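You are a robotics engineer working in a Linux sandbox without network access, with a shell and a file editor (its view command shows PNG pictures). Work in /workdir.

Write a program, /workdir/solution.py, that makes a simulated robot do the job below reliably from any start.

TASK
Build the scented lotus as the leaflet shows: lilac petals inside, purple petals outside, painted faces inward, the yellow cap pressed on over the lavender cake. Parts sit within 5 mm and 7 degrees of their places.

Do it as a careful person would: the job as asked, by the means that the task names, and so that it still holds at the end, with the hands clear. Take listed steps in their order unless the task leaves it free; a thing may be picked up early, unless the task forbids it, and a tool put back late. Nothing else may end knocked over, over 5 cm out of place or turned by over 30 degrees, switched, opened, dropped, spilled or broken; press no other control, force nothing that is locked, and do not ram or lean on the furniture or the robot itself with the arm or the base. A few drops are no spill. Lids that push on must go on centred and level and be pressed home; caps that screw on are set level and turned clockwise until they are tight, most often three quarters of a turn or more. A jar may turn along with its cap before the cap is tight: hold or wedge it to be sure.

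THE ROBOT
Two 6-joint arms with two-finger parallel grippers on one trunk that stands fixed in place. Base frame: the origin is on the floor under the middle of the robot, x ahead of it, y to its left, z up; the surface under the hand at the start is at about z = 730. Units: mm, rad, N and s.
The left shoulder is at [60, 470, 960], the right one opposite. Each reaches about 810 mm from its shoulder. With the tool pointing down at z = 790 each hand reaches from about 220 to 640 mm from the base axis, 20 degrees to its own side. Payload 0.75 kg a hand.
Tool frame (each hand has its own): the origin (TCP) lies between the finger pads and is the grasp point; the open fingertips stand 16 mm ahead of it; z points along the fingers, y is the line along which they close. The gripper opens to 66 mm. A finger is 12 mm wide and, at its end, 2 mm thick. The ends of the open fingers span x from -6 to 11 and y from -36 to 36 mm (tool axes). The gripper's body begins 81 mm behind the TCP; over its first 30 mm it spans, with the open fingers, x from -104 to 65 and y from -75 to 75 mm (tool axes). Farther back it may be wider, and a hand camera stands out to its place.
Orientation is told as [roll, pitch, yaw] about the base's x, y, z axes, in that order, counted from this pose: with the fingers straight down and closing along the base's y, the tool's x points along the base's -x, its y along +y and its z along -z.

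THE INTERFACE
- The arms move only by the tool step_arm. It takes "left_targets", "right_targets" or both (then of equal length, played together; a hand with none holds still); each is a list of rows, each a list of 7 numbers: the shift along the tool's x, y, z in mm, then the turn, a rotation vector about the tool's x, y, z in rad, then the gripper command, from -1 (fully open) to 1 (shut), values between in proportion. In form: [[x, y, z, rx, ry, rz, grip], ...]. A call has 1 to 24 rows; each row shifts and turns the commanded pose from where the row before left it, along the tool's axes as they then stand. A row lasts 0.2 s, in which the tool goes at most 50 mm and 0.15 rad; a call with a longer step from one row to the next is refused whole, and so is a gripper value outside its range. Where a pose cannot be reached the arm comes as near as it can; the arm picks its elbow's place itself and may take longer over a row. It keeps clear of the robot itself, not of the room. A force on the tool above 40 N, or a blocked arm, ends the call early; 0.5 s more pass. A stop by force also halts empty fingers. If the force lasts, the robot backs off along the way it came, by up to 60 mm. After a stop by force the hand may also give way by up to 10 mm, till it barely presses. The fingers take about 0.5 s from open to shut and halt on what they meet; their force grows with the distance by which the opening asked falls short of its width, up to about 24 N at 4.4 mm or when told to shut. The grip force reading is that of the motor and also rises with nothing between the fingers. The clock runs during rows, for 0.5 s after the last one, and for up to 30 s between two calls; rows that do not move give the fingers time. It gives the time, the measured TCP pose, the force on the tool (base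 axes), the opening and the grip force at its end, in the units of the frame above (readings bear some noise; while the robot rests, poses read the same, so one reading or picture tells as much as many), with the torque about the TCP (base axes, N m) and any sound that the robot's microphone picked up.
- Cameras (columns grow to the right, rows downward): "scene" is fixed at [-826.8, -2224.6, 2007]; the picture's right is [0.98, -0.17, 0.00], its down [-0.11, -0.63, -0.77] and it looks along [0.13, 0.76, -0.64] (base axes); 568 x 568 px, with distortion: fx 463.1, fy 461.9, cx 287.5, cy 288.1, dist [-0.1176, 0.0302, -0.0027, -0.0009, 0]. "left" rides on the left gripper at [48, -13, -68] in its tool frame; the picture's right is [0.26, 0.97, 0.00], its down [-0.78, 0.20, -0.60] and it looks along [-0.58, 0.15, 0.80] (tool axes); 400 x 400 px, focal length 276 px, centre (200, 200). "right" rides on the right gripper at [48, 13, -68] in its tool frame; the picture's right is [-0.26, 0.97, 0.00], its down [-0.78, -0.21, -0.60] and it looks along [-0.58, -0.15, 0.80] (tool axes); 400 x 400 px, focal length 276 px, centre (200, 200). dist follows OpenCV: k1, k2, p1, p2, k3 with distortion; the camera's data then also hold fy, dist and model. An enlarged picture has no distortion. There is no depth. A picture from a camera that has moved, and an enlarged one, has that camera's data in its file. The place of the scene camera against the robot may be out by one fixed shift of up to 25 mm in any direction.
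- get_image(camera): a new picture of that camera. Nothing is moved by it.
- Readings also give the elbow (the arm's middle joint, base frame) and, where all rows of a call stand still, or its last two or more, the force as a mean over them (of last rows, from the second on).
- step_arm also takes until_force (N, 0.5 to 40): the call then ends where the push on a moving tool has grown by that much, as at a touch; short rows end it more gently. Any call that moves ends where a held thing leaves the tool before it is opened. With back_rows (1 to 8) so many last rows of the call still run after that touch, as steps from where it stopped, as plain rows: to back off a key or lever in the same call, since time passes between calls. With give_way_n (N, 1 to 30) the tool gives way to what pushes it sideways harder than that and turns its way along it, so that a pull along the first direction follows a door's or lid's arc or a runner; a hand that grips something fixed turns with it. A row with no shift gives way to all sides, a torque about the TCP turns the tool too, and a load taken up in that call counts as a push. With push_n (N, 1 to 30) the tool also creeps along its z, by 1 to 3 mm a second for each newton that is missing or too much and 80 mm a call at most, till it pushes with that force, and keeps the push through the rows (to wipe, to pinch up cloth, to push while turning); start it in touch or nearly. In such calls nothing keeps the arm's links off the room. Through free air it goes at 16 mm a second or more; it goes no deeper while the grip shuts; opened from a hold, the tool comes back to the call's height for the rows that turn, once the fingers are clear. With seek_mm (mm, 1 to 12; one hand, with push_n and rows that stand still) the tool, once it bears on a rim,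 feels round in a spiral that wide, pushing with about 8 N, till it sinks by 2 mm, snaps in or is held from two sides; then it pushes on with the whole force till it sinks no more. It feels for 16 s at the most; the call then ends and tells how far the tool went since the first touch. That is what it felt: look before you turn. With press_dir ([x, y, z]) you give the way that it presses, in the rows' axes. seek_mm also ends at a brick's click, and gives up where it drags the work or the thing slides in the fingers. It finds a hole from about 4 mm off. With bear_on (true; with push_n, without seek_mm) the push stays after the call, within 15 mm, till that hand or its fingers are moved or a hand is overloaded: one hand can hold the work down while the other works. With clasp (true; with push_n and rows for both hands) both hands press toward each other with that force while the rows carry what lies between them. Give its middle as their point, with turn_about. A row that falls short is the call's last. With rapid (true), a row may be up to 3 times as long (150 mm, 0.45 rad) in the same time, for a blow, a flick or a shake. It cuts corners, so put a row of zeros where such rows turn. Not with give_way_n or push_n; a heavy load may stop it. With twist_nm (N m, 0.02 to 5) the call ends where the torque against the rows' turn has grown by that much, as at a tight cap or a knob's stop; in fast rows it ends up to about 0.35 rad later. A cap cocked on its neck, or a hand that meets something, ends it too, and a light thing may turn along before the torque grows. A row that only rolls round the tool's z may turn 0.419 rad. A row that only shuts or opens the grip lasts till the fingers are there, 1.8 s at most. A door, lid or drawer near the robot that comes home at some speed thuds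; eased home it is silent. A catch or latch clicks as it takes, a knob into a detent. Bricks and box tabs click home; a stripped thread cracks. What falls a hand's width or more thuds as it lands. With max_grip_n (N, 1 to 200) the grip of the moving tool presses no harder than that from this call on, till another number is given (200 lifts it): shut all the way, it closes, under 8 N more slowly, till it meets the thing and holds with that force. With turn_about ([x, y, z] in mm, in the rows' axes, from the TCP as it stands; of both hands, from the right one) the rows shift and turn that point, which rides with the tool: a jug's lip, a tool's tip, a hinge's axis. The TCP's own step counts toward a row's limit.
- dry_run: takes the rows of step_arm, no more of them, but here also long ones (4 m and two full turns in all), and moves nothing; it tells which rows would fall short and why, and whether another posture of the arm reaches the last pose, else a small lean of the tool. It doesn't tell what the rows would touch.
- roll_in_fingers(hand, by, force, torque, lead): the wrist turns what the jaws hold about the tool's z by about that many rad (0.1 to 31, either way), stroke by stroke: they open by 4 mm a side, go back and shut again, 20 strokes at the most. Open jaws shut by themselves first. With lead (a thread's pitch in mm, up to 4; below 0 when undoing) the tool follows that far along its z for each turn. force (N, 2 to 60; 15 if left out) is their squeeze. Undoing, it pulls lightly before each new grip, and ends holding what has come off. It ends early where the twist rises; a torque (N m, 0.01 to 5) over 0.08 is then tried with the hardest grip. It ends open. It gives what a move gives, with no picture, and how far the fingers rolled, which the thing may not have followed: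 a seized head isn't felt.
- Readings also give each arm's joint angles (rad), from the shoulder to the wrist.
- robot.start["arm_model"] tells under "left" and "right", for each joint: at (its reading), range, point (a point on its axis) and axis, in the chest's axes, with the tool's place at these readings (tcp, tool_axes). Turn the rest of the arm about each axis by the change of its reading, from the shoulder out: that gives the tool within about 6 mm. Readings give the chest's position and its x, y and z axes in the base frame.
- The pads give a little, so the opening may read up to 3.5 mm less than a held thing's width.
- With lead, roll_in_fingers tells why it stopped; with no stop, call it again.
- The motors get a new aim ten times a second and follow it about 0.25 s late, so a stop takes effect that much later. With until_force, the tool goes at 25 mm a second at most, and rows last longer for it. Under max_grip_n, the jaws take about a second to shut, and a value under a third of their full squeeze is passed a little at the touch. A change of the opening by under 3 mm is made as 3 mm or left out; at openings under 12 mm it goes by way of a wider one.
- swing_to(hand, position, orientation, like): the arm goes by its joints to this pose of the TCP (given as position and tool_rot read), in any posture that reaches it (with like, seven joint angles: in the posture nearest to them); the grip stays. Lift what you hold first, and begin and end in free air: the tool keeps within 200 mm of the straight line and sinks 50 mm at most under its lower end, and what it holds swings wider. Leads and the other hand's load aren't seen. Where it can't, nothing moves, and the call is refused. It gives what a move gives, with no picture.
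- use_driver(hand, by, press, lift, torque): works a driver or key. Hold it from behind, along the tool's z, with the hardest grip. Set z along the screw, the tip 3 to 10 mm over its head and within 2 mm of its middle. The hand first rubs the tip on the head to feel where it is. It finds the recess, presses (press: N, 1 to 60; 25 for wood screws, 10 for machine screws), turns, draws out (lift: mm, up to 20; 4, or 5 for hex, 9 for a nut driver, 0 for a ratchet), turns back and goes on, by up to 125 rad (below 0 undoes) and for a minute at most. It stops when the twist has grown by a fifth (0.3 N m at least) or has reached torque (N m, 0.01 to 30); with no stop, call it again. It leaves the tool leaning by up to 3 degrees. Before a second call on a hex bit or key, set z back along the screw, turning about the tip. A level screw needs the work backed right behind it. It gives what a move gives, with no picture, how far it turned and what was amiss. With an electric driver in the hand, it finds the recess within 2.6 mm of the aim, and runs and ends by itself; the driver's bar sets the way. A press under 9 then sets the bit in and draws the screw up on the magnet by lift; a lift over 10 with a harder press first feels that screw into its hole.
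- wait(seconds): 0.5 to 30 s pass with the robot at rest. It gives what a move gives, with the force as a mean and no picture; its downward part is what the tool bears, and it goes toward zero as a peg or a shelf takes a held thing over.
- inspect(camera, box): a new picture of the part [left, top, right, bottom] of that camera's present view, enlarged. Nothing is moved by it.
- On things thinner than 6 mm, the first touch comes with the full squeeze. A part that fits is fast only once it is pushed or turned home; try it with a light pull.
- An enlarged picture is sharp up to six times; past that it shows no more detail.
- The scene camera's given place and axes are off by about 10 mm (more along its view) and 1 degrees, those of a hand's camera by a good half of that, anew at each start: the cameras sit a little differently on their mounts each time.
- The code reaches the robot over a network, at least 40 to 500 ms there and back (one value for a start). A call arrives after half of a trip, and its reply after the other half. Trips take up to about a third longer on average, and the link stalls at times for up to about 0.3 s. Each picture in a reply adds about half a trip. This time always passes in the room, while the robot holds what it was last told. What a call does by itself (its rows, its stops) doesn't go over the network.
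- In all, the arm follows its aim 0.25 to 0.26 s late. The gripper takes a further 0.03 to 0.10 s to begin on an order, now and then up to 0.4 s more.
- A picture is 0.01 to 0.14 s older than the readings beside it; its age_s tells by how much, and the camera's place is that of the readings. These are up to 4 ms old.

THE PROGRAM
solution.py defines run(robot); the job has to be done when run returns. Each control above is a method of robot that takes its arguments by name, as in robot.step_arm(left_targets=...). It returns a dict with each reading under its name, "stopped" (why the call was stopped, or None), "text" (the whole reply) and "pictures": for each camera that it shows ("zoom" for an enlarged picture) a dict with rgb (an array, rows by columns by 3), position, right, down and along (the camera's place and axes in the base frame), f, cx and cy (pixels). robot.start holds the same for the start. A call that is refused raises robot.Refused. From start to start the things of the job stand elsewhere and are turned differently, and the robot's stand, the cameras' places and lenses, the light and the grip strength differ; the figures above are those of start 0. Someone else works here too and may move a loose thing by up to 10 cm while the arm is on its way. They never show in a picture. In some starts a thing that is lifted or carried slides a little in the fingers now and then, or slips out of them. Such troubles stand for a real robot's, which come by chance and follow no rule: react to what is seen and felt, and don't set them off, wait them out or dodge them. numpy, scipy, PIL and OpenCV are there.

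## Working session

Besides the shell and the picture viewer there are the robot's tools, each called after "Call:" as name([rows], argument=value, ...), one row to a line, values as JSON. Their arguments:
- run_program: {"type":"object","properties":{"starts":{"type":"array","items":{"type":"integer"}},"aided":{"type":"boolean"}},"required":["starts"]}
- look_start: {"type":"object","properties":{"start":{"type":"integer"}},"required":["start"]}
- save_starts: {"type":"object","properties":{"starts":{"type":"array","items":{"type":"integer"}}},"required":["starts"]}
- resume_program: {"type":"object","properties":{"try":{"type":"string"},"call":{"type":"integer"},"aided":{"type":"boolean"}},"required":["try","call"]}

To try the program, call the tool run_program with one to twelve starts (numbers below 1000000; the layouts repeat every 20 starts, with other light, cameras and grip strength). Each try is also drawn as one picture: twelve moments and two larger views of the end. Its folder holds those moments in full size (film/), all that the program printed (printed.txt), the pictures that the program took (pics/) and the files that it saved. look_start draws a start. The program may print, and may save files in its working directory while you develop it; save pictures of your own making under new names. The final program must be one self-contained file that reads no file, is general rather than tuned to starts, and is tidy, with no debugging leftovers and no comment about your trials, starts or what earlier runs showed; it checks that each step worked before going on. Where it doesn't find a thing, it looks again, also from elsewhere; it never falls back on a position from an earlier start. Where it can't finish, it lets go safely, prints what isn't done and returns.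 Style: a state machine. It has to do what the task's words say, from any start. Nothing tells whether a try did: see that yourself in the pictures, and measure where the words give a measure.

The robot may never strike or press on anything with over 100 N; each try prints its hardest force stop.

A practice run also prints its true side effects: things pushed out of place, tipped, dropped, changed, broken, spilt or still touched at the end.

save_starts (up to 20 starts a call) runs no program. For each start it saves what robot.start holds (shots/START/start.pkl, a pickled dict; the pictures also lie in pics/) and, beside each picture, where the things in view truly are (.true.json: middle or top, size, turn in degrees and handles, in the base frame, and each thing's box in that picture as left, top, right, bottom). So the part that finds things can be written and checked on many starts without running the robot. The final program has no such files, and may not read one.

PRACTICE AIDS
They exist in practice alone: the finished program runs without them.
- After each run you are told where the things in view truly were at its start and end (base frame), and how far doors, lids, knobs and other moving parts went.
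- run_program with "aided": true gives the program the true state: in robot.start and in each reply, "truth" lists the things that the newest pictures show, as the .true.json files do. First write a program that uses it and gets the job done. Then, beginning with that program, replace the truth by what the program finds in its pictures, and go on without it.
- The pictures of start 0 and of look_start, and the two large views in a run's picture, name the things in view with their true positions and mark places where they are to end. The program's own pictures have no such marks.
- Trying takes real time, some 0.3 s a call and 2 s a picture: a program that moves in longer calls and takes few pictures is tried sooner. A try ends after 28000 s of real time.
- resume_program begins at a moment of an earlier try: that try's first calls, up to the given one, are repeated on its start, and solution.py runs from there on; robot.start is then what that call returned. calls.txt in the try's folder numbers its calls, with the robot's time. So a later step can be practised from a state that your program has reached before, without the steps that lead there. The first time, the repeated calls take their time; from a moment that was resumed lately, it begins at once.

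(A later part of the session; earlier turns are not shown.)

```bash
cd /workdir && cat src/e_arm.py src/f_cell.py
```

```text
# ------------------------------------------------------------------ motion

class Setback(Exception):
    """A step did not work; the state machine decides what to do about it."""


class Lost(Setback):
    """A thing is not where it was thought to be."""


def box_distances(points, boxes):
    outside = np.maximum(np.maximum(boxes[:, 0] - points[:, None], points[:, None] - boxes[:, 1]), 0)
    return np.sqrt((outside ** 2).sum(2))


def box_corners(boxes):
    picks = np.array([[i, j, k] for i in (0, 1) for j in (0, 1) for k in (0, 1)])
    return boxes[:, picks, np.arange(3)]


class Arm:
    """One arm, moved in calibrated coordinates, with its friction and droop led by the command."""

    def __init__(self, cell, hand):
        self.cell, self.hand = cell, hand
        self.command = self.q
        self.grip = -1.0
        self.trim = np.zeros((2, 6))
        self.strain = np.zeros(6)
        self.load = None
        self.tone = np.full(3, 130.0)

    @property
    def other(self):
        return self.cell.arms[HANDS[self.hand == "left"]]

    @property
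    def q(self):
        return np.array(self.cell.reading[self.hand + "_joint angles"])[[0, 1, 3, 4, 5, 6]]

    @property
    def opening(self):
        return self.cell.reading[self.hand + "_grip_width"]

    @property
    def pose(self):
        return self.cell.rig.tool(self.hand, self.q)

    @property
    def camera(self):
        return self.pose @ self.cell.rig.mount(self.hand)

    def joints_for(self, pose):
        true = backward(self.hand, pose)
        if true is None:
            return None
        q = self.cell.rig.read_joints(self.hand, true)
        return q if (q > JOINT_MIN).all() and (q < JOINT_MAX).all() else None

    def joints_near(self, pose, pivot):
        """Joint angles for the pose, leaned towards the shoulder about the pivot as little as the reach demands."""
        axis = unit(np.cross(Z, SHOULDER[self.hand] - pivot))
        for angle in rad(np.arange(0, 30, 0.25)):
            q = self.joints_for(about(pivot, axis * angle) @ pose)
            if q is not None and q[2] > 0.45 and (JOINT_MAX - q).min() > 0.01:
                return q
        return None

    def nearest(self, pose, pivot):
        q = self.joints_near(pose, pivot)
        if q is None:
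            raise Setback(f"the {self.hand} arm cannot reach its goal")
        return self.cell.rig.tool(self.hand, q)

    # ----- room

    def outline(self, q):
        """Points on the hand, the forearm and what the hand holds."""
        tool, _, origins = chain(self.hand, self.cell.rig.true_joints(self.hand, q))
        corners = box_corners(Fingers(self.opening).boxes(self.hand))
        points = np.vstack([corners.reshape(-1, 3), corners.mean(1)] + ([] if self.load is None else [self.load]))
        forearm = np.linspace(origins[2], origins[3], 8)[:, None] + 30 * np.vstack([np.eye(3), -np.eye(3)])
        return np.vstack([apply(tool, points), forearm.reshape(-1, 3)])

    def room(self, ignore=(), opening=None, alone=False):
        """A function that tells how much free room the arm has at given joint angles."""
        points = self.cell.obstacles(ignore)
        neighbour = self.other.outline(self.other.q)[:0 if alone else None]
        slack = np.r_[np.zeros(len(points)), np.full(len(neighbour), 25.0)]
        points = np.vstack([points, neighbour])
        boxes = Fingers(self.opening if opening is None else opening).boxes(self.hand)
        corners = box_corners(boxes).reshape(-1, 3)
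        carried = np.zeros((0, 3)) if self.load is None else self.load

        def at(q):
            tool, _, origins = chain(self.hand, self.cell.rig.true_joints(self.hand, q))
            local = apply(inverse(tool), points)
            near = np.linalg.norm(local + 60 * Z, axis=1) < 250
            gaps = [60.0, apply(tool, np.vstack([corners, carried]))[:, 2].min() - self.cell.rig.level - self.cell.unseen + 6]
            if near.any():
                gaps.append((box_distances(local[near], boxes).min(1) - slack[near]).min())
                if len(carried):
                    gaps.append((np.linalg.norm(local[near, None] - carried, axis=2).min(1) - slack[near]).min() - 4)
            link = origins[3] - origins[2]
            share = np.clip((points - origins[2]) @ link / (link @ link), 0, 1)
            gaps.append((np.linalg.norm(points - origins[2] - share[:, None] * link, axis=1) - slack).min(initial=99) - 35)
            return min(gaps)
        return at

    # ----- rows

    def _lead(self, q):
        """How far the command must lead each joint for it to move down (first row) or up."""
        lever, upper = hand_moment(self.hand, q), np.sin(q[1] + UPPER_BEND)
        down = np.array([-2.7, -26.5 - 27 * upper, -16, -6, -4.3, -3.5]) + lever * [0, -5, 2.4, -6, -7.2, 0]
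        up = np.array([2.9, 2.5 - 9 * upper, -0.5, 6, 4.5, 4]) + lever * [0, -2.5, 4, -4, -4, 0]
        return np.array([down, up]) / 1000 + self.trim

    def send(self, commands, **options):
        """Plays commanded joint angles, one a row."""
        poses = [forward(self.hand, q) for q in [self.command, *commands]]
        rows = [[*map(float, gap(np.eye(4), inverse(a) @ b)), self.grip] for a, b in zip(poses, poses[1:])]
        for first in range(0, len(rows), 24):
            reply = self.cell.call("step_arm", **{self.hand + "_targets": rows[first:first + 24]}, **options)
            if reply["stopped"] or any("out of reach" in key for key in reply):
                self.anchor()
                raise Setback(f"the {self.hand} arm was stopped: {reply['stopped'] or 'out of reach'}")
        self.command = commands[-1]

    def anchor(self):
        """Makes the commanded pose known by setting it to where the arm stands."""
        self.command, self.strain = self.q + self._lead(self.q).mean(0), np.zeros(6)
        pose = forward(self.hand, self.command)
        angles = Rotation.from_matrix((pose @ DOWN)[:3, :3]).as_euler("xyz")
        self.cell.call("swing_to", hand=self.hand, position=pose[:3, 3].tolist(), orientation=angles.tolist(),
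                       like=np.insert(self.command, 2, 0).tolist())

    def follow(self, path, learn=False, force=NONE, point=NONE):
        """Moves through these joint angles, and ends with a point that rides with the tool pushing with a force."""
        path = [self.q, *path]
        strain = jacobian(self.hand, path[-1], apply(forward(self.hand, path[-1]), point))[:3].T @ force / STIFFNESS
        lead, sense, commands = self.command - self.strain - path[0], np.zeros(6), []
        for i, (a, b) in enumerate(zip(path, path[1:])):
            ahead = path[min(i + 4, len(path) - 1)] - path[max(0, min(i, len(path) - 5))]
            sense = np.where(np.abs(ahead) > 0.0007, np.sign(ahead), sense)
            down, up = self._lead(b)
            lead = np.where(sense > 0, up, np.where(sense < 0, down, np.clip(lead, down, up)))
            commands += [a + lead, b + lead][i > 0:]
        commands = commands + np.linspace(self.strain, strain, len(commands) + 1)[1:]
        self.strain = strain
        self.send([*commands, commands[-1]])
        if learn:
            self.trim += 0.15 * np.array([sense < 0, sense > 0]) * np.clip(path[-1] - self.q, -0.01, 0.01)

    def between(self, a, b, step=36.0):
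        """Joint angles from a to b, so close that the tool goes at most one step from each to the next."""
        poses = [forward(self.hand, q) for q in np.linspace(a, b, 7)]
        moves = np.array([gap(p, q) for p, q in zip(poses, poses[1:])])
        count = int(6 * max(np.linalg.norm(moves[:, :3], axis=1).max(), 330 * np.linalg.norm(moves[:, 3:], axis=1).max()) / step) + 1
        return list(np.linspace(a, b, count + 1)[1:])

    def line(self, start, goal, step, pivot=None):
        """Joint angles along a straight line between two tool poses; None if part of it is out of reach.

        With a pivot (tool axes) the tool may lean about that point where the line runs out of reach."""
        move = gap(start, goal)
        count = int(max(np.linalg.norm(move[:3]), 250 * np.linalg.norm(move[3:])) / step) + 1
        poses = [nudge(start, move * k / count) for k in range(1, count + 1)]
        path = [self.joints_for(p) if pivot is None else self.joints_near(p, apply(p, pivot)) for p in poses]
        return None if any(q is None for q in path) else path

    def slide(self, goal, step=12.0, pivot=None):
        path = self.line(self.pose, goal, step, pivot)
        if path is None:
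            raise Setback(f"the {self.hand} arm cannot reach along its line")
        self.follow(path)

    def settle(self, goal, point=(0, 0, 0), tolerance=(1.0, 1.0, 1.5), tries=4):
        """Nudges the tool until a point that rides with it is where the goal puts it (tolerance in tool axes)."""
        target = self.joints_for(goal)
        if target is None:
            raise Setback(f"the {self.hand} arm cannot reach its goal")
        for _ in range(tries):
            error = inverse(goal) @ self.pose
            if (np.abs(apply(error, np.array(point)) - point) < tolerance).all() and np.abs(target - self.q).max() < 0.014:
                return
            move = np.where(np.abs(target - self.q) > 0.0012, target - self.q, 0)
            self.follow(self.between(self.q, self.q + move / 2, 8) + self.between(self.q + move / 2, self.q + move, 8), True)

    def route(self, goal, ignore=()):
        """A path to the goal that keeps clear of everything known, rising on the way if it must."""
        room, start = self.room(ignore), self.q
        ends = [(self.cell.rig.tool(self.hand, q), q, room(q) - 2) for q in (start, goal)]

        def clear(q):
            tool = self.cell.rig.tool(self.hand, q)
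            return room(q) >= min(22, *(free + 0.1 * np.linalg.norm(gap(tool, pose) * [1, 1, 1, 150, 150, 150]) for pose, _, free in ends))

        def raised(pose, q):
            straight = [self.joints_near(p, p[:3, 3]) for p in (lifted(pose, 70), pose @ shift(0, 0, -70), lifted(pose, 150))]
            folded = [np.clip(q + np.array([0, -1, -0.2, 0, 1.2, 0]) * a, JOINT_MIN, JOINT_MAX) for a in (0.3, 0.6)]
            return [[]] + [[v] for v in straight + folded if v is not None] + [[v, folded[1]] for v in straight[:2] if v is not None]

        options = [[start, *a, *b[::-1], goal] for a in raised(*ends[0][:2]) for b in raised(*ends[1][:2])]
        options.sort(key=lambda stops: np.abs(np.diff(stops, axis=0)).dot([3, 3, 2, 1, 1, 0.3]).sum())
        checked = {}
        for stops in options:
            for a, b in zip(stops, stops[1:]):
                key = a.tobytes() + b.tobytes()
                if key not in checked:
                    checked[key] = all(clear(q) for q in self.between(a, b, 16))
                if not checked[key]:
                    break
            else:
                return [q for a, b in zip(stops, stops[1:]) for q in self.between(a, b)]
        return None

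    def go(self, goal, ignore=()):
        path = None if goal is None else self.route(goal, ignore)
        if path is None:
            raise Setback(f"the {self.hand} arm finds no free way")
        steps = [self.q, *path]
        eased = [0.6 * steps[0] + 0.4 * steps[1], *path[:-1], 0.5 * (steps[-2] + goal), 0.15 * steps[-2] + 0.85 * goal, goal]
        self.follow(eased)

    def set_opening(self, width, **options):
        self.grip = float(np.clip(1 - width / 33.0, -1, 1))
        self.send([self.command] * 3, **options)

    def shut(self, force):
        self.grip = 1.0
        self.send([self.command] * (4 if force > 100 else 9), max_grip_n=force)

    def relax(self):
        """Takes the push off the joints, leaving the tool where it is."""
        start, self.strain = self.command, np.zeros(6)
        self.send(list(np.linspace(start, self.q + self._lead(self.q).mean(0), 4)[1:]))

    # ----- looking

    def view_joints(self, target, azimuth, elevation, distance, room, pixel=(200, 115)):
        """The easiest free posture in which the camera sees the target from the given side."""
        sight = -direction(azimuth, elevation)
        mount = self.cell.rig.mount(self.hand)
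        aimed = rotation(swing(mount[:3, :3] @ unit(np.array([pixel[0] - 200, pixel[1] - 200, 276.0])), sight))
        options = []
        for roll in np.arange(0, 2 * np.pi, 0.2):
            R = rotation(sight * roll) @ aimed
            q = self.joints_for(frame(R, target - sight * distance - R @ mount[:3, 3]))
            if q is not None and q[2] > 0.5 and q[4] > 0.35:
                options.append((0.5 * abs(q[3]) + 0.25 * np.abs(q - self.q).sum() + 2 * R[2, 2], q))
        return next((q for _, q in sorted(options, key=lambda o: o[0]) if room(q) > 25), None)

    def face(self, target, sides):
        """Goes to the first of the sides (azimuth, elevation, distance) that can be had."""
        room = self.room()
        for side in sides:
            q = self.view_joints(target, *side, room)
            if q is not None and self.route(q) is not None:
                self.go(q)
                return True
        return False

    def view(self, picture, q=None, opening=None):
        tool = self.cell.rig.tool(self.hand, self.q if q is None else q)
        view = View(picture, tool @ self.cell.rig.mount(self.hand), self.tone)
        fingers = Fingers(self.opening if opening is None else opening)
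        for side in (1, -1):
            view.cover(apply(tool, np.vstack([fingers.corners(side, 0), fingers.corners(side, 62)])), int(1 + view.f / 140))
        return view

    def look(self):
        return self.view(self.cell.robot.get_image(camera=self.hand)["pictures"][self.hand])

    def zoom(self, points, margin=12):
        """An enlarged view of the points."""
        local = apply(inverse(self.camera), points)
        pixels = np.clip(local[:, :2] / np.maximum(local[:, 2:], 1) * 276 + 200, 0, 400)
        size = int(np.clip(np.ptp(pixels, axis=0).max() + 2 * margin, 67, 400))
        corner = np.clip((pixels.min(0) + pixels.max(0) - size) / 2, 0, 400 - size).astype(int)
        box = [*corner.tolist(), *(corner + size).tolist()]
        return self.view(self.cell.robot.inspect(camera=self.hand, box=box)["pictures"]["zoom"])


# -------------------------------------------------------- the robot's world

TABLE = 730.0


class Part:
    """A part of the kit. Loose, it has a place (a petal also its holder); built in, a seat on the base."""

    def __init__(self, model, place, holder=None):
        self.model, self.place, self.holder, self.seat = model, place, holder, None


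class Cell:
    """The link to the robot, the calibration and what is known of the things."""

    def __init__(self, robot):
        self.robot, self.reading = robot, robot.start
        self.rig = Rig(TABLE + 9)
        self.base = None
        self.parts = []
        self.holders = []
        self.fixtures = []
        self.unseen = 165.0
        self.arms = {hand: Arm(self, hand) for hand in HANDS}

    def call(self, control, **arguments):
        try:
            self.reading = getattr(self.robot, control)(**arguments)
        except self.robot.Refused as refusal:
            raise Setback(f"{control} was refused: {refusal}")
        return self.reading

    def standing(self, ignore=()):
        """The model and pose of each part that is not in a hand."""
        return [(p.model, p.place if p.seat is None else self.base @ p.seat) for p in self.parts
                if p not in ignore and (p.place is not None or p.seat is not None)]

    def built(self):
        return [part for part in self.parts if part.seat is not None]

    def obstacles(self, ignore=()):
        """Points on everything known. Parts, sockets (by number) and the 'disc' can be left out."""
        groups = [np.zeros((0, 3)), *self.fixtures] + [apply(pose, model.points) for model, pose in self.standing(ignore)]
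        groups += [apply(pose, HOLDER.points) for pose in self.holders]
        if self.base is not None:
            pieces = [("disc", BASE.disc_points), *enumerate(BASE.socket_points)]
            groups += [apply(self.base, points) for name, points in pieces if name not in ignore]
        return np.vstack(groups)

    def screen(self, ignore=(), extra=()):
        """A function that tells which points the parts (and extra bodies) hide from an eye."""
        bodies = [(model, inverse(pose)) for model, pose in [*self.standing(ignore), *extra]]

        def hidden(points, eye):
            covered = np.zeros(len(points), bool)
            for model, back in bodies:
                covered |= model.covers(apply(back, points), apply(back, eye))
            return covered
        return hidden


def calibrate_mount(arm, picture):
    """Finds the camera's true place on the hand from the fingers in its picture."""
    view, fingers = View(picture, MOUNT[arm.hand]), Fingers(arm.opening)
    edges = fingers.edges(None)
    _, _, normals, side = image_normals(view, edges)
    outward = 3 * normals * side[:, None]
    shifts = np.mgrid[-18:19, -12:13, -18:19:2].reshape(3, -1).T
    pixels = view.project(edges[None, ::2, :3] + shifts[:, None])
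    shade = cv2.GaussianBlur(np.log(view.channels[..., 0] + 15), (0, 0), 1.0)
    score = np.clip(sample(shade, pixels + outward[::2]) - sample(shade, pixels - outward[::2]), -0.3, 0.5).mean(1)
    fit = Fit([view], fingers, shift(*shifts[score.argmax()]), [6] * 3 + [0.008] * 3, [1, 0.7, 0.5, 0.3, 0.2])
    if fit.match < 0.6:
        return False
    mount = inverse(fit.pose) @ MOUNT[arm.hand]
    carry = np.block([[np.eye(3), skew(mount[:3, 3])], [np.zeros((3, 3)), np.eye(3)]])
    covariance = np.linalg.inv(fit.info + 1e-6 * np.eye(6)) + np.diag([0.15] * 3 + [0.002] * 3) ** 2
    arm.cell.rig.add_mount(arm.hand, mount, carry.T @ np.linalg.inv(covariance) @ carry)
    return True


def greenness(view):
    r, g, b = np.moveaxis(cv2.GaussianBlur(view.rgb, (0, 0), 1.2), 2, 0) + 4
    return np.clip((g / np.maximum(r, b) - 1.08) / 0.12, 0, 1)


def spot_base(views, level):
    """The middle of a green disc of the base's size, and how well it shows."""
    grid = np.mgrid[100:900:5, -500:500:5].transpose(1, 2, 0)
    points = np.dstack([grid, np.full(grid.shape[:2], level + BASE.FLOOR)])
    votes = sum(view.shows(points) * (2 * sample(greenness(view), view.project(points)) - 1) for view in views)
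    radius = 5 * np.hypot(*np.mgrid[-25:26, -25:26])
    kernel = np.where(radius < BASE.RADIUS, 1.0, -0.5 * (radius < 125)) / (radius < BASE.RADIUS).sum()
    score = cv2.filter2D(np.clip(votes, -1, 1), -1, kernel, borderType=cv2.BORDER_CONSTANT)
    score -= cv2.filter2D(np.clip(votes, -1, 0), -1, np.minimum(kernel, 0), borderType=cv2.BORDER_CONSTANT) * 0.7
    best = np.unravel_index(score.argmax(), score.shape)
    return np.r_[grid[best], level], score[best]


def base_outline(pose):
    return apply(pose, np.vstack([circle(BASE.RADIUS, z, (0, 0), (0, 0), count=12)[:, :3] for z in (0, 45)]))


def about_eye(view, pose, slide, swing):
    """Covariance of a thing's seeming pose when the camera's own place and aim are unsure."""
    carry = np.block([[np.eye(3), -skew(pose[:3, 3] - view.eye)], [np.zeros((3, 3)), np.eye(3)]])
    return carry @ np.diag([slide ** 2] * 3 + [swing ** 2] * 3) @ carry.T


def search_base(view, level, hidden=None):
    """The base's pose in one picture, with nothing known beforehand."""
    centre, score = spot_base([view], level)
    if score < 0.35:
        return None
    spread = about_eye(view, shift(*centre), 15, 0.05) + np.diag([0, 0, 0, 0, 0, 0.01])
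    fits = [Fit([view], BASE, shift(*centre) @ turn(Z, rad(a)), spread, [7, 5, 4, 3, 2, 1.5, 1], hidden) for a in range(0, 72, 12)]
    return max(fits, key=lambda fit: fit.match)


def calibrate_on_base(arm, view):
    """Finds the base in the view, measures it on an enlarged picture and hands that to the calibration."""
    rig, fit = arm.cell.rig, None
    if any(sighting[0] == arm.hand for sighting in rig.sightings):
        fit = Fit([view], BASE, rig.base(), about_eye(view, rig.base(), 10, 0.04), [6, 5, 4, 3, 2, 1.5, 1])
    if fit is None or fit.match < 0.55:
        fit = search_base(view, rig.level)
    if fit is None or fit.match < 0.5:
        return False
    pose = same_way(fit.pose, rig.base()) if rig.places else fit.pose
    close = arm.zoom(base_outline(pose))
    fit = Fit([close], BASE, pose, about_eye(close, pose, 10, 0.04), [1.5, 1, 0.7, 0.5, 0.35])
    log("calib", arm.hand, fit.match, fit.pose[:3, 3])
    if fit.match < 0.5:
        return False
    if not rig.places:
        rig.new_place(fit.pose)
    covariance = np.linalg.inv(fit.info + 1e-6 * np.eye(6)) + np.diag([0.2] * 3 + [0.0015] * 3) ** 2
    rig.add_sighting(arm.hand, arm.q, inverse(close.pose) @ fit.pose, covariance)
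    return True
```

```bash
cd /workdir && cat src/g_find.py src/h_plan.py src/i_sense.py
```

```text
# ----------------------------------------------------------- finding parts

def ramp(value, low, high):
    return np.clip((value - low) / (high - low), 0, 1)


def board_tone(views, base):
    """The colour in which a camera shows the grey board round the base."""
    ring = apply(base, np.vstack([circle(r, 0, UP, UP, count=40)[:, :3] for r in (125, 140)]))
    return np.median(np.vstack([sample(view.rgb, view.project(ring))[view.shows(ring)] for view in views]), 0)


def tints(view):
    """Per pixel: brightness of the weaker of green and blue, and red and blue against green."""
    r, g, b = np.moveaxis((cv2.GaussianBlur(view.rgb, (0, 0), 0.6) + 3) / (view.tone + 3).astype(np.float32), 2, 0)
    return np.minimum(g, b), np.log(r / g), np.log(b / g)


def small_patches(view, pixels, widest):
    """The patches among these pixels that are at most so wide, each with its hollows filled."""
    mask = np.zeros(pixels.shape, np.float32)
    joined = cv2.morphologyEx(pixels.astype(np.uint8), cv2.MORPH_CLOSE, np.ones((3, 3)), iterations=int(1 + view.f / 400))
    for outline in cv2.findContours(joined, cv2.RETR_EXTERNAL, cv2.CHAIN_APPROX_SIMPLE)[0]:
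        centre, radius = cv2.minEnclosingCircle(outline)
        distance = apply(inverse(view.pose), view.hit_level(np.array(centre), TABLE + 25))[2]
        if 2 * radius * min(distance, 800) / view.f < widest:
            cv2.fillConvexPoly(mask, cv2.convexHull(outline), 1)
    return mask


def colour_mask(view, model):
    """How much each pixel looks like the part, from 0 to 1. Both kinds of petal share one mask."""
    white, red, blue = tints(view)
    if model is CUP:
        return small_patches(view, (white > 1.2) & (np.abs(red) < 0.2) & (np.abs(blue + 0.05) < 0.25), 75)
    if model is CAP:
        return ramp(-blue, 0.7, 0.95) * ramp(red, -0.1, 0.05) * ramp(-red, -0.5, -0.35)
    if model is CAKE:
        return ramp(blue, 0.12, 0.28) * ramp(blue - red, 0.03, 0.13)
    petal = ramp(blue, 0.0, 0.15) * ramp(red, 0.12, 0.25) * ramp(red - blue, -0.14, -0.04)
    return cv2.morphologyEx(petal, cv2.MORPH_CLOSE, np.ones((5, 5)))


def peaks(spots, scores, least, apart, most):
    """Indices of the best spots that lie well apart."""
    chosen, scores = [], scores.copy()
    while len(chosen) < most and scores.max(initial=least) > least:
        chosen.append(scores.argmax())
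        scores[np.linalg.norm(spots - spots[chosen[-1]], axis=1) < apart] = least
    return chosen


def floor_grid(centre, half, step=3.0):
    xs, ys = (np.arange(-h, h + 1, step) for h in half)
    return centre + np.stack(np.broadcast_arrays(xs[:, None], ys, 0.0), 2)


def round_candidates(views, model, grid):
    """Points at which the pictures show a patch of the part's colour and size, the likeliest first."""
    ring = np.array([direction(a)[:2] for a in np.arange(12) * np.pi / 6])
    middles = grid + 15 * Z
    total, seen = np.zeros(grid.shape[:2]), np.zeros(grid.shape[:2])
    for view in views:
        mask, score, shown = colour_mask(view, model), np.zeros(grid.shape[:2]), view.shows(middles)
        size = view.f / np.maximum(apply(inverse(view.pose), middles[shown])[:, None, 2:], 1) * ring
        inner, outer = (sample(mask, view.project(middles[shown])[:, None] + r * size) for r in (0.6 * model.radius, 1.2 * model.radius + 9))
        score[shown] = np.sort(inner - outer, 1)[:, 2:8].mean(1)
        total += 0.3 * score + 0.7 * cv2.dilate(score, np.ones((5, 5))) * shown
        seen += shown
    spots, scores = middles.reshape(-1, 3), (total / (seen + 0.6)).ravel()
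    log("round", model.name, *[(spots[i], scores[i]) for i in peaks(spots, scores, 0.15, 40, 3)])
    return [spots[i] for i in peaks(spots, scores, 0.25, 40, 3)]


def mask_share(views, masks, points):
    """For each row of points the share that falls on the masks, over all pictures that show them."""
    total, seen = np.zeros(len(points)), np.zeros(len(points))
    for view, mask in zip(views, masks):
        shown = view.shows(points)
        total += (sample(mask, view.project(points)) * shown).sum(1)
        seen += shown.sum(1)
    return total / (seen + 0.2 * points.shape[1])


def petal_candidates(views, grid):
    """Upright petals whose outline fits the patches of petal colour: (model, pose, score)."""
    masks = [colour_mask(view, LILAC) for view in views]
    depths = [mask * ramp(tints(view)[1], 0.5, 0.7) for view, mask in zip(views, masks)]
    spots = grid.reshape(-1, 3) + Holder.SEAT[:3, 3]
    spine = np.linspace(35, 115, 6)[:, None] * Z
    spots = spots[mask_share(views, masks, spots[:, None] + spine) > 0.4]
    purple = mask_share(views, depths, spots[:, None] + spine) > 0.2
    yaws, found = rad(np.arange(0, 180, 20)), []
    for model, own in ((LILAC, spots[~purple]), (PURPLE, spots[purple])):
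        heights = np.linspace(30, model.length - 12, 8)
        inside = np.array([[0, k * model.half_width(z), z] for z in heights for k in (-0.75, 0, 0.75)])
        outside = np.array([[0, k * (model.half_width(z) + 7), z] for z in heights for k in (-1, 1)] +
                           [[0, y, z] for y in (-8, 0, 8) for z in (2, model.length + 12)])
        inner, outer = (np.array([mask_share(views, masks, own[:, None] + apply(turn(Z, yaw), p)) for yaw in yaws])
                        for p in (inside, outside))
        scores = inner - 0.8 * outer
        found += [(model, shift(*own[i]) @ turn(Z, yaws[scores[:, i].argmax()]), scores[:, i].max())
                  for i in peaks(own, scores.max(0), 0.3, 35, 8)]
    return found


# ---------------------------------------------------------------- planning

PAD = np.array([3.5, 0, 13.0])
LEAST_ROOM = 3.0


@dataclass(frozen=True)
class Handling:
    """How a kind of part is gripped and fitted. Heights count from the part's underside."""
    hold: float        # height of the finger pads on the part
    width: float       # its width there
    opening: float     # opening of the fingers on the way to it
    squeeze: float     # grip force
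    travel: float      # how far it goes in after it meets its mouth
    push: float        # force that seats it


HANDLING = {
    CUP: Handling(21.5, 41.0, 60, 15, 10.6, 4),
    CAKE: Handling(26.0, 30.0, 48, 4, 20.0, 0),
    CAP: Handling(13.0, 47.0, 66, 20, 6.0, 20),
    LILAC: Handling(LILAC.length - 75, 4.0, 34, 200, 20.0, 8),
    PURPLE: Handling(PURPLE.length - 75, 4.0, 34, 200, 20.0, 8),
}
SEATS = {CUP: shift(0, 0, 24), CAKE: shift(0, 0, 30), CAP: shift(0, 0, 44)}


@dataclass
class Grasp:
    """An arm, its tool pose on the part, and the part's turn about its own axis when taken and when put."""
    arm: Arm
    grip: np.ndarray
    take: float
    put: float
    cost: float


def petal_seat(socket):
    return BASE.sockets[socket] @ shift(0, 0, -HANDLING[LILAC].travel)


def grip_pose(height, yaw, lean):
    """The tool pointing down at a point on a part's axis, leaned about the line along which the fingers close."""
    return shift(0, 0, height) @ turn(Z, yaw) @ DOWN @ turn(Y, lean) @ shift(*-PAD)


def upright(pose):
    """The pose with its z axis set plumb, about a point 10 mm up the axis."""
    return about(apply(pose, 10 * Z), swing(pose[:3, 2], Z)) @ pose


def awkwardness(q):
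    return 0.2 * abs(q[3]) + 0.05 * abs(q[5]) + 2 * max(0, 0.8 - q[2]) + 2 * max(0, 0.7 - q[4]) + \
        3 * np.maximum(0, 0.15 - np.minimum(q - JOINT_MIN, JOINT_MAX - q)).sum()


def posture_cost(room, postures, ample=25.0, margin=0.0):
    """How awkward and how tight these joint angles are; infinite if any of them cannot be had."""
    if any(q is None or np.minimum(q - JOINT_MIN, JOINT_MAX - q).min() < margin for q in postures):
        return np.inf
    free = min(room(q) for q in postures)
    return np.inf if free < LEAST_ROOM else max(map(awkwardness, postures)) + 4 * max(0, 1 - free / ample) ** 2


def best_turn(arm, room, pose, grip, ample):
    """The cheapest turn of a round part's frame at which the arm can come down on it: (cost, turn)."""
    options = []
    for angle in rad(np.arange(0, 360, 10)):
        tool = pose @ turn(Z, angle) @ grip
        low = arm.joints_for(tool)
        postures = [low] if low is None else [low, arm.joints_for(lifted(tool, 32)), arm.joints_for(tool @ shift(0, 0, -45))]
        options.append((posture_cost(room, postures, ample), angle))
    return min(options)


def round_grasps(cell, part, target):
    """Ways for one arm to take a round part and put it at the target, best first."""
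    handling, grasps = HANDLING[part.model], []
    for arm in cell.arms.values():
        at_source = arm.room([part], handling.opening, alone=True)
        at_target = arm.room([part, "disc", *(p for p in cell.built() if p.model in SEATS)], handling.width + 4, alone=True)
        for lean in rad(np.array([0, 10, -10, 20, -20, 28, -28, 36, -36, 44, -44, 52, -52])):
            if grasps and 3 * lean ** 2 > min(g.cost for g in grasps):
                break
            grip = grip_pose(handling.hold, 0, lean)
            put_cost, put = best_turn(arm, at_target, target, grip, 8)
            take_cost, take = best_turn(arm, at_source, part.place, grip, 25) if put_cost < np.inf else (np.inf, 0)
            if take_cost < np.inf:
                grasps.append(Grasp(arm, grip, take, put, take_cost + put_cost + 3 * lean ** 2))
    return sorted(grasps, key=lambda g: g.cost)


def petal_grasps(cell, part, target):
    """Ways for one arm to draw a petal from its holder and slide it into the target, best first."""
    handling, grasps, source = HANDLING[part.model], [], upright(part.place)
    for arm in cell.arms.values():
        at_source = arm.room([part], handling.opening, alone=True)
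        at_target = arm.room([part], 12, alone=True)
        for yaw, lean in product(rad(np.array([90, -90])), rad(np.array([0, -6, -12, 5]))):
            grip = grip_pose(handling.hold, yaw, lean)
            q = arm.joints_near(source @ grip, apply(source, 10 * Z))
            if q is None:
                continue
            tilt = np.linalg.norm(gap(source @ grip, cell.rig.tool(arm.hand, q))[3:])
            cost = posture_cost(at_source, [q]) + posture_cost(at_target, [arm.joints_for(target @ shift(0, 0, z) @ grip) for z in (0, 30, 85)])
            if cost < np.inf and tilt < rad(8):
                grasps.append(Grasp(arm, grip, 0, 0, cost + 10 * tilt + 3 * abs(lean + 0.1)))
    return sorted(grasps, key=lambda g: g.cost)


def free_spots(cell):
    """Places on the board between the robot and the base, those with the most room first."""
    points = cell.obstacles()
    spots = [cell.base[:3, 3] + 150 * direction(rad(a)) for a in range(135, 226, 15)]
    rooms = [np.linalg.norm((points - spot)[:, :2], axis=1).min() for spot in spots]
    return [shift(*spots[i]) for i in np.argsort(rooms)[::-1] if rooms[i] > 45]


@dataclass
class Stroke:
    """A move of the base by an arm that holds one of the empty outer sockets: its legs are lists of base poses."""
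    arm: Arm
    grip: np.ndarray
    legs: list
    cost: float


SOCKET_OPENING = 46.0
BASE_DRAG = 5.5


def base_legs(start, socket, centre, angle, axle):
    """Turns the base like a trailer, which asks little twist of the fingers: pull, swing about the axle, push back."""
    first = direction(heading(start[:, 0]) + rad(36) * socket)
    last = rotation(Z * angle) @ first
    ways = np.array([first, last])
    wanted = centre - axle * last - (start[:3, 3] - axle * first)
    pull, push = np.clip(np.linalg.solve(ways @ ways.T + 0.01 * np.eye(2), ways @ wanted), -75, 75)
    pulled = shift(*pull * first) @ start
    swung = [about(pulled[:3, 3] - axle * first, Z * a) @ pulled for a in np.linspace(0, angle, 17)[1:]]

    def straight(pose, way):
        return [shift(*share * way) @ pose for share in np.linspace(0, 1, 7)[1:]]
    return [straight(start, pull * first), swung[:8], swung[8:], straight(swung[-1], push * last)]


def base_strokes(cell, sockets, centre, angle, axle):
    """Ways to turn the base by the angle, or by a part of it, and leave its middle at the centre; best first."""
    strokes = []
    for share in (1, 0.6, 0.35):
        for arm, socket in product(cell.arms.values(), sockets):
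            sweeping = arm.room([*cell.built(), "disc", *range(10)], SOCKET_OPENING, alone=True)
            gripping = arm.room([socket], SOCKET_OPENING, alone=True)
            legs = base_legs(cell.base, socket, centre, np.clip(angle, -rad(85), rad(85)) * share, axle)
            miss = np.linalg.norm(legs[-1][-1][:3, 3] - centre)
            for yaw, lean in product((0, np.pi), rad(np.array([-30, -20, -10, 0, 10, 20]))):
                grip = BASE.sockets[socket] @ shift(0, 0, -11) @ turn(Y, lean) @ grip_pose(0, yaw, 0)
                cost = posture_cost(gripping, [arm.joints_for(cell.base @ grip @ shift(0, 0, -z)) for z in (0, 25, 50)], margin=0.06)
                if cost < np.inf:
                    tools = [pose @ grip for leg in legs for pose in leg[1::2]]
                    cost += posture_cost(sweeping, [arm.joints_for(tool) for tool in [*tools, tools[-1] @ shift(0, 0, -45)]], margin=0.06)
                if cost < np.inf:
                    strokes.append(Stroke(arm, grip, legs, cost + abs(lean) + miss / 10))
        if strokes:
            break
    return sorted(strokes, key=lambda s: s.cost)


# ------------------------------------------------------------------ seeing

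def spread_about(pivot, pose, axes, sizes):
    """Covariance of a pose that may shift along, and turn about, the given axes through a pivot."""
    carry = np.block([[axes, -skew(pose[:3, 3] - pivot) @ axes], [np.zeros((3, 3)), axes]])
    return carry @ np.diag(np.square(sizes)) @ carry.T


def level_pose(pose, level):
    return shift(pose[0, 3], pose[1, 3], level) @ turn(Z, heading(pose[:, 0]))


def base_spread(view, pose, loose):
    return about_eye(view, pose, 2.5, 0.008) + np.diag([loose ** 2, loose ** 2, 0, 0, 0, (loose / 80) ** 2])


def same_way(pose, before):
    """Of the five poses in which the base looks the same, the one turned least from the one before."""
    return pose @ turn(Z, rad(72) * round(wrap(heading(before[:, 0]) - heading(pose[:, 0])) / rad(72)))


def sight_base(arm, views, held=(), loose=5):
    """The base's pose as this camera sees it; the cell's record of it is brought up to date."""
    cell, hidden = arm.cell, arm.cell.screen(extra=held)
    fit = Fit(views[:1], BASE, cell.base, base_spread(views[0], cell.base, loose), [loose, 0.7 * loose, 4, 3, 2, 1.5, 1], hidden, 1.5)
    fit = Fit(views, BASE, fit.pose, base_spread(views[0], fit.pose, 2), [1, 0.7, 0.5, 0.35], hidden, 1.5)
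    log("base", arm.hand, fit.match, fit.count, gap(cell.base, fit.pose) * [1, 1, 1, 57, 57, 57])
    if fit.match < 0.5:
        raise Lost("the base is not where it was")
    cell.base = level_pose(fit.pose, cell.rig.level)
    return fit.pose


def sight_held(arm, views, model, held):
    """The pose of the held part in the tool frame, or None if it does not show."""
    tool, flat = arm.pose, isinstance(model, Petal)
    sizes = [3, 0.6, 0.5, 0.04, 0.05, 0.02] if flat else [2, 0.4, 2.5, 0.02, 0.05, 0.02]
    best = None
    for slip, twist in ((0, 0), (6, 0), (0, 0.15), (0, -0.15), (14, 0), (6, 0.3), (6, -0.3)):
        guess = tool @ shift(0, 0, slip) @ about(PAD, twist * Y) @ held
        spread = spread_about(apply(tool, PAD), guess, tool[:3, :3], sizes)
        fit = Fit(views[:1], model, guess, spread, [3, 2, 1.5, 1, 0.7], contrast=4)
        fit = Fit(views, model, fit.pose, spread, [1, 0.7, 0.5, 0.3, 0.3], contrast=4)
        log("held", slip, twist, fit.match, fit.count, gap(held, inverse(tool) @ fit.pose) * [1, 1, 1, 57, 57, 57])
        best = fit if best is None or fit.match > best.match else best
        if best.match > 0.55:
            break
    return inverse(tool) @ best.pose if best.match > 0.4 else None


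def sight_loose(cell, views, part, pose, loose):
    """The fit of a round part that stands on the board or on the table."""
    spread = [loose, loose, 1.0, 0.015, 0.015, 0.01]
    return Fit(views, part.model, pose, spread, [loose * 0.6, loose * 0.5, 2.5, 2, 1.5, 1, 0.7], cell.screen([part]), 3)


def sight_stand(cell, views, part):
    """The best fit of a petal together with its holder, and the petal's seat in it."""
    holder, hidden = cell.holders[part.holder], cell.screen([part])
    back = turn(Z, np.pi * (holder[:3, 0] @ part.place[:3, 0] < 0))
    options = [(Fit(views, stand, holder @ back @ shift(x, y, 0), [6, 6, 2, 0.012, 0.012, 0.08], [3, 2, 1.5, 1], hidden, 3), stand.seat)
               for stand in (Stand(part.model, lean) for lean in (-0.1, -0.05, 0, 0.05, 0.1))
               for x, y in product((0, -7, 7, -14, 14), (0, -9, 9))]
    return max(options, key=lambda option: option[0].match)


def showing(views, model, pose):
    return [view for view in views if view.shows(apply(pose, model.points)).mean() > 0.6]


def find_round(cell, views, model, grid):
    """The pose of the best match for a round part, or None."""
    for spot, score in round_candidates(views, model, grid):
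        fit = Fit(showing(views, model, shift(*spot)), model, shift(*spot), [8, 8, 6, 0.015, 0.015, 0.01], [5, 4, 3, 2, 1.5, 1], contrast=3)
        log("round", model.name, score, fit.match, fit.pose[:3, 3])
        if score > 0.3 and fit.match > 0.42 and np.linalg.norm((fit.pose - cell.base)[:2, 3]) > BASE.RADIUS:
            return upright(fit.pose)
    return None


def find_petals(cell, views, grid):
    """Models and poses of the petals that stand in holders, the surest first."""
    found = []
    for model, pose, score in petal_candidates(views, grid):
        seen = showing(views, model, pose)
        fit = Fit(seen, model, pose, [8, 8, 2, 0.06, 0.06, 0.3], [5, 4, 3, 2, 1.5, 1], contrast=3)
        if fit.match > 0.48 and np.linalg.norm((fit.pose - cell.base)[:2, 3]) > BASE.RADIUS + 20:
            painted = sum(mask_share([view], [colour_mask(view, model)], apply(fit.pose, model.points)[None])[0] *
                          unit(fit.pose[:3, 3] - view.eye) for view in seen)
            found.append((score + 2 * fit.match, model, fit.pose @ turn(Z, np.pi * (painted @ fit.pose[:3, 0] < 0))))
    found.sort(key=lambda f: -f[0])
    chosen = []
    for _, model, pose in found:
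        if all(np.linalg.norm((pose - other)[:2, 3]) > 30 for _, other in chosen):
            chosen.append((model, pose))
    return chosen
```

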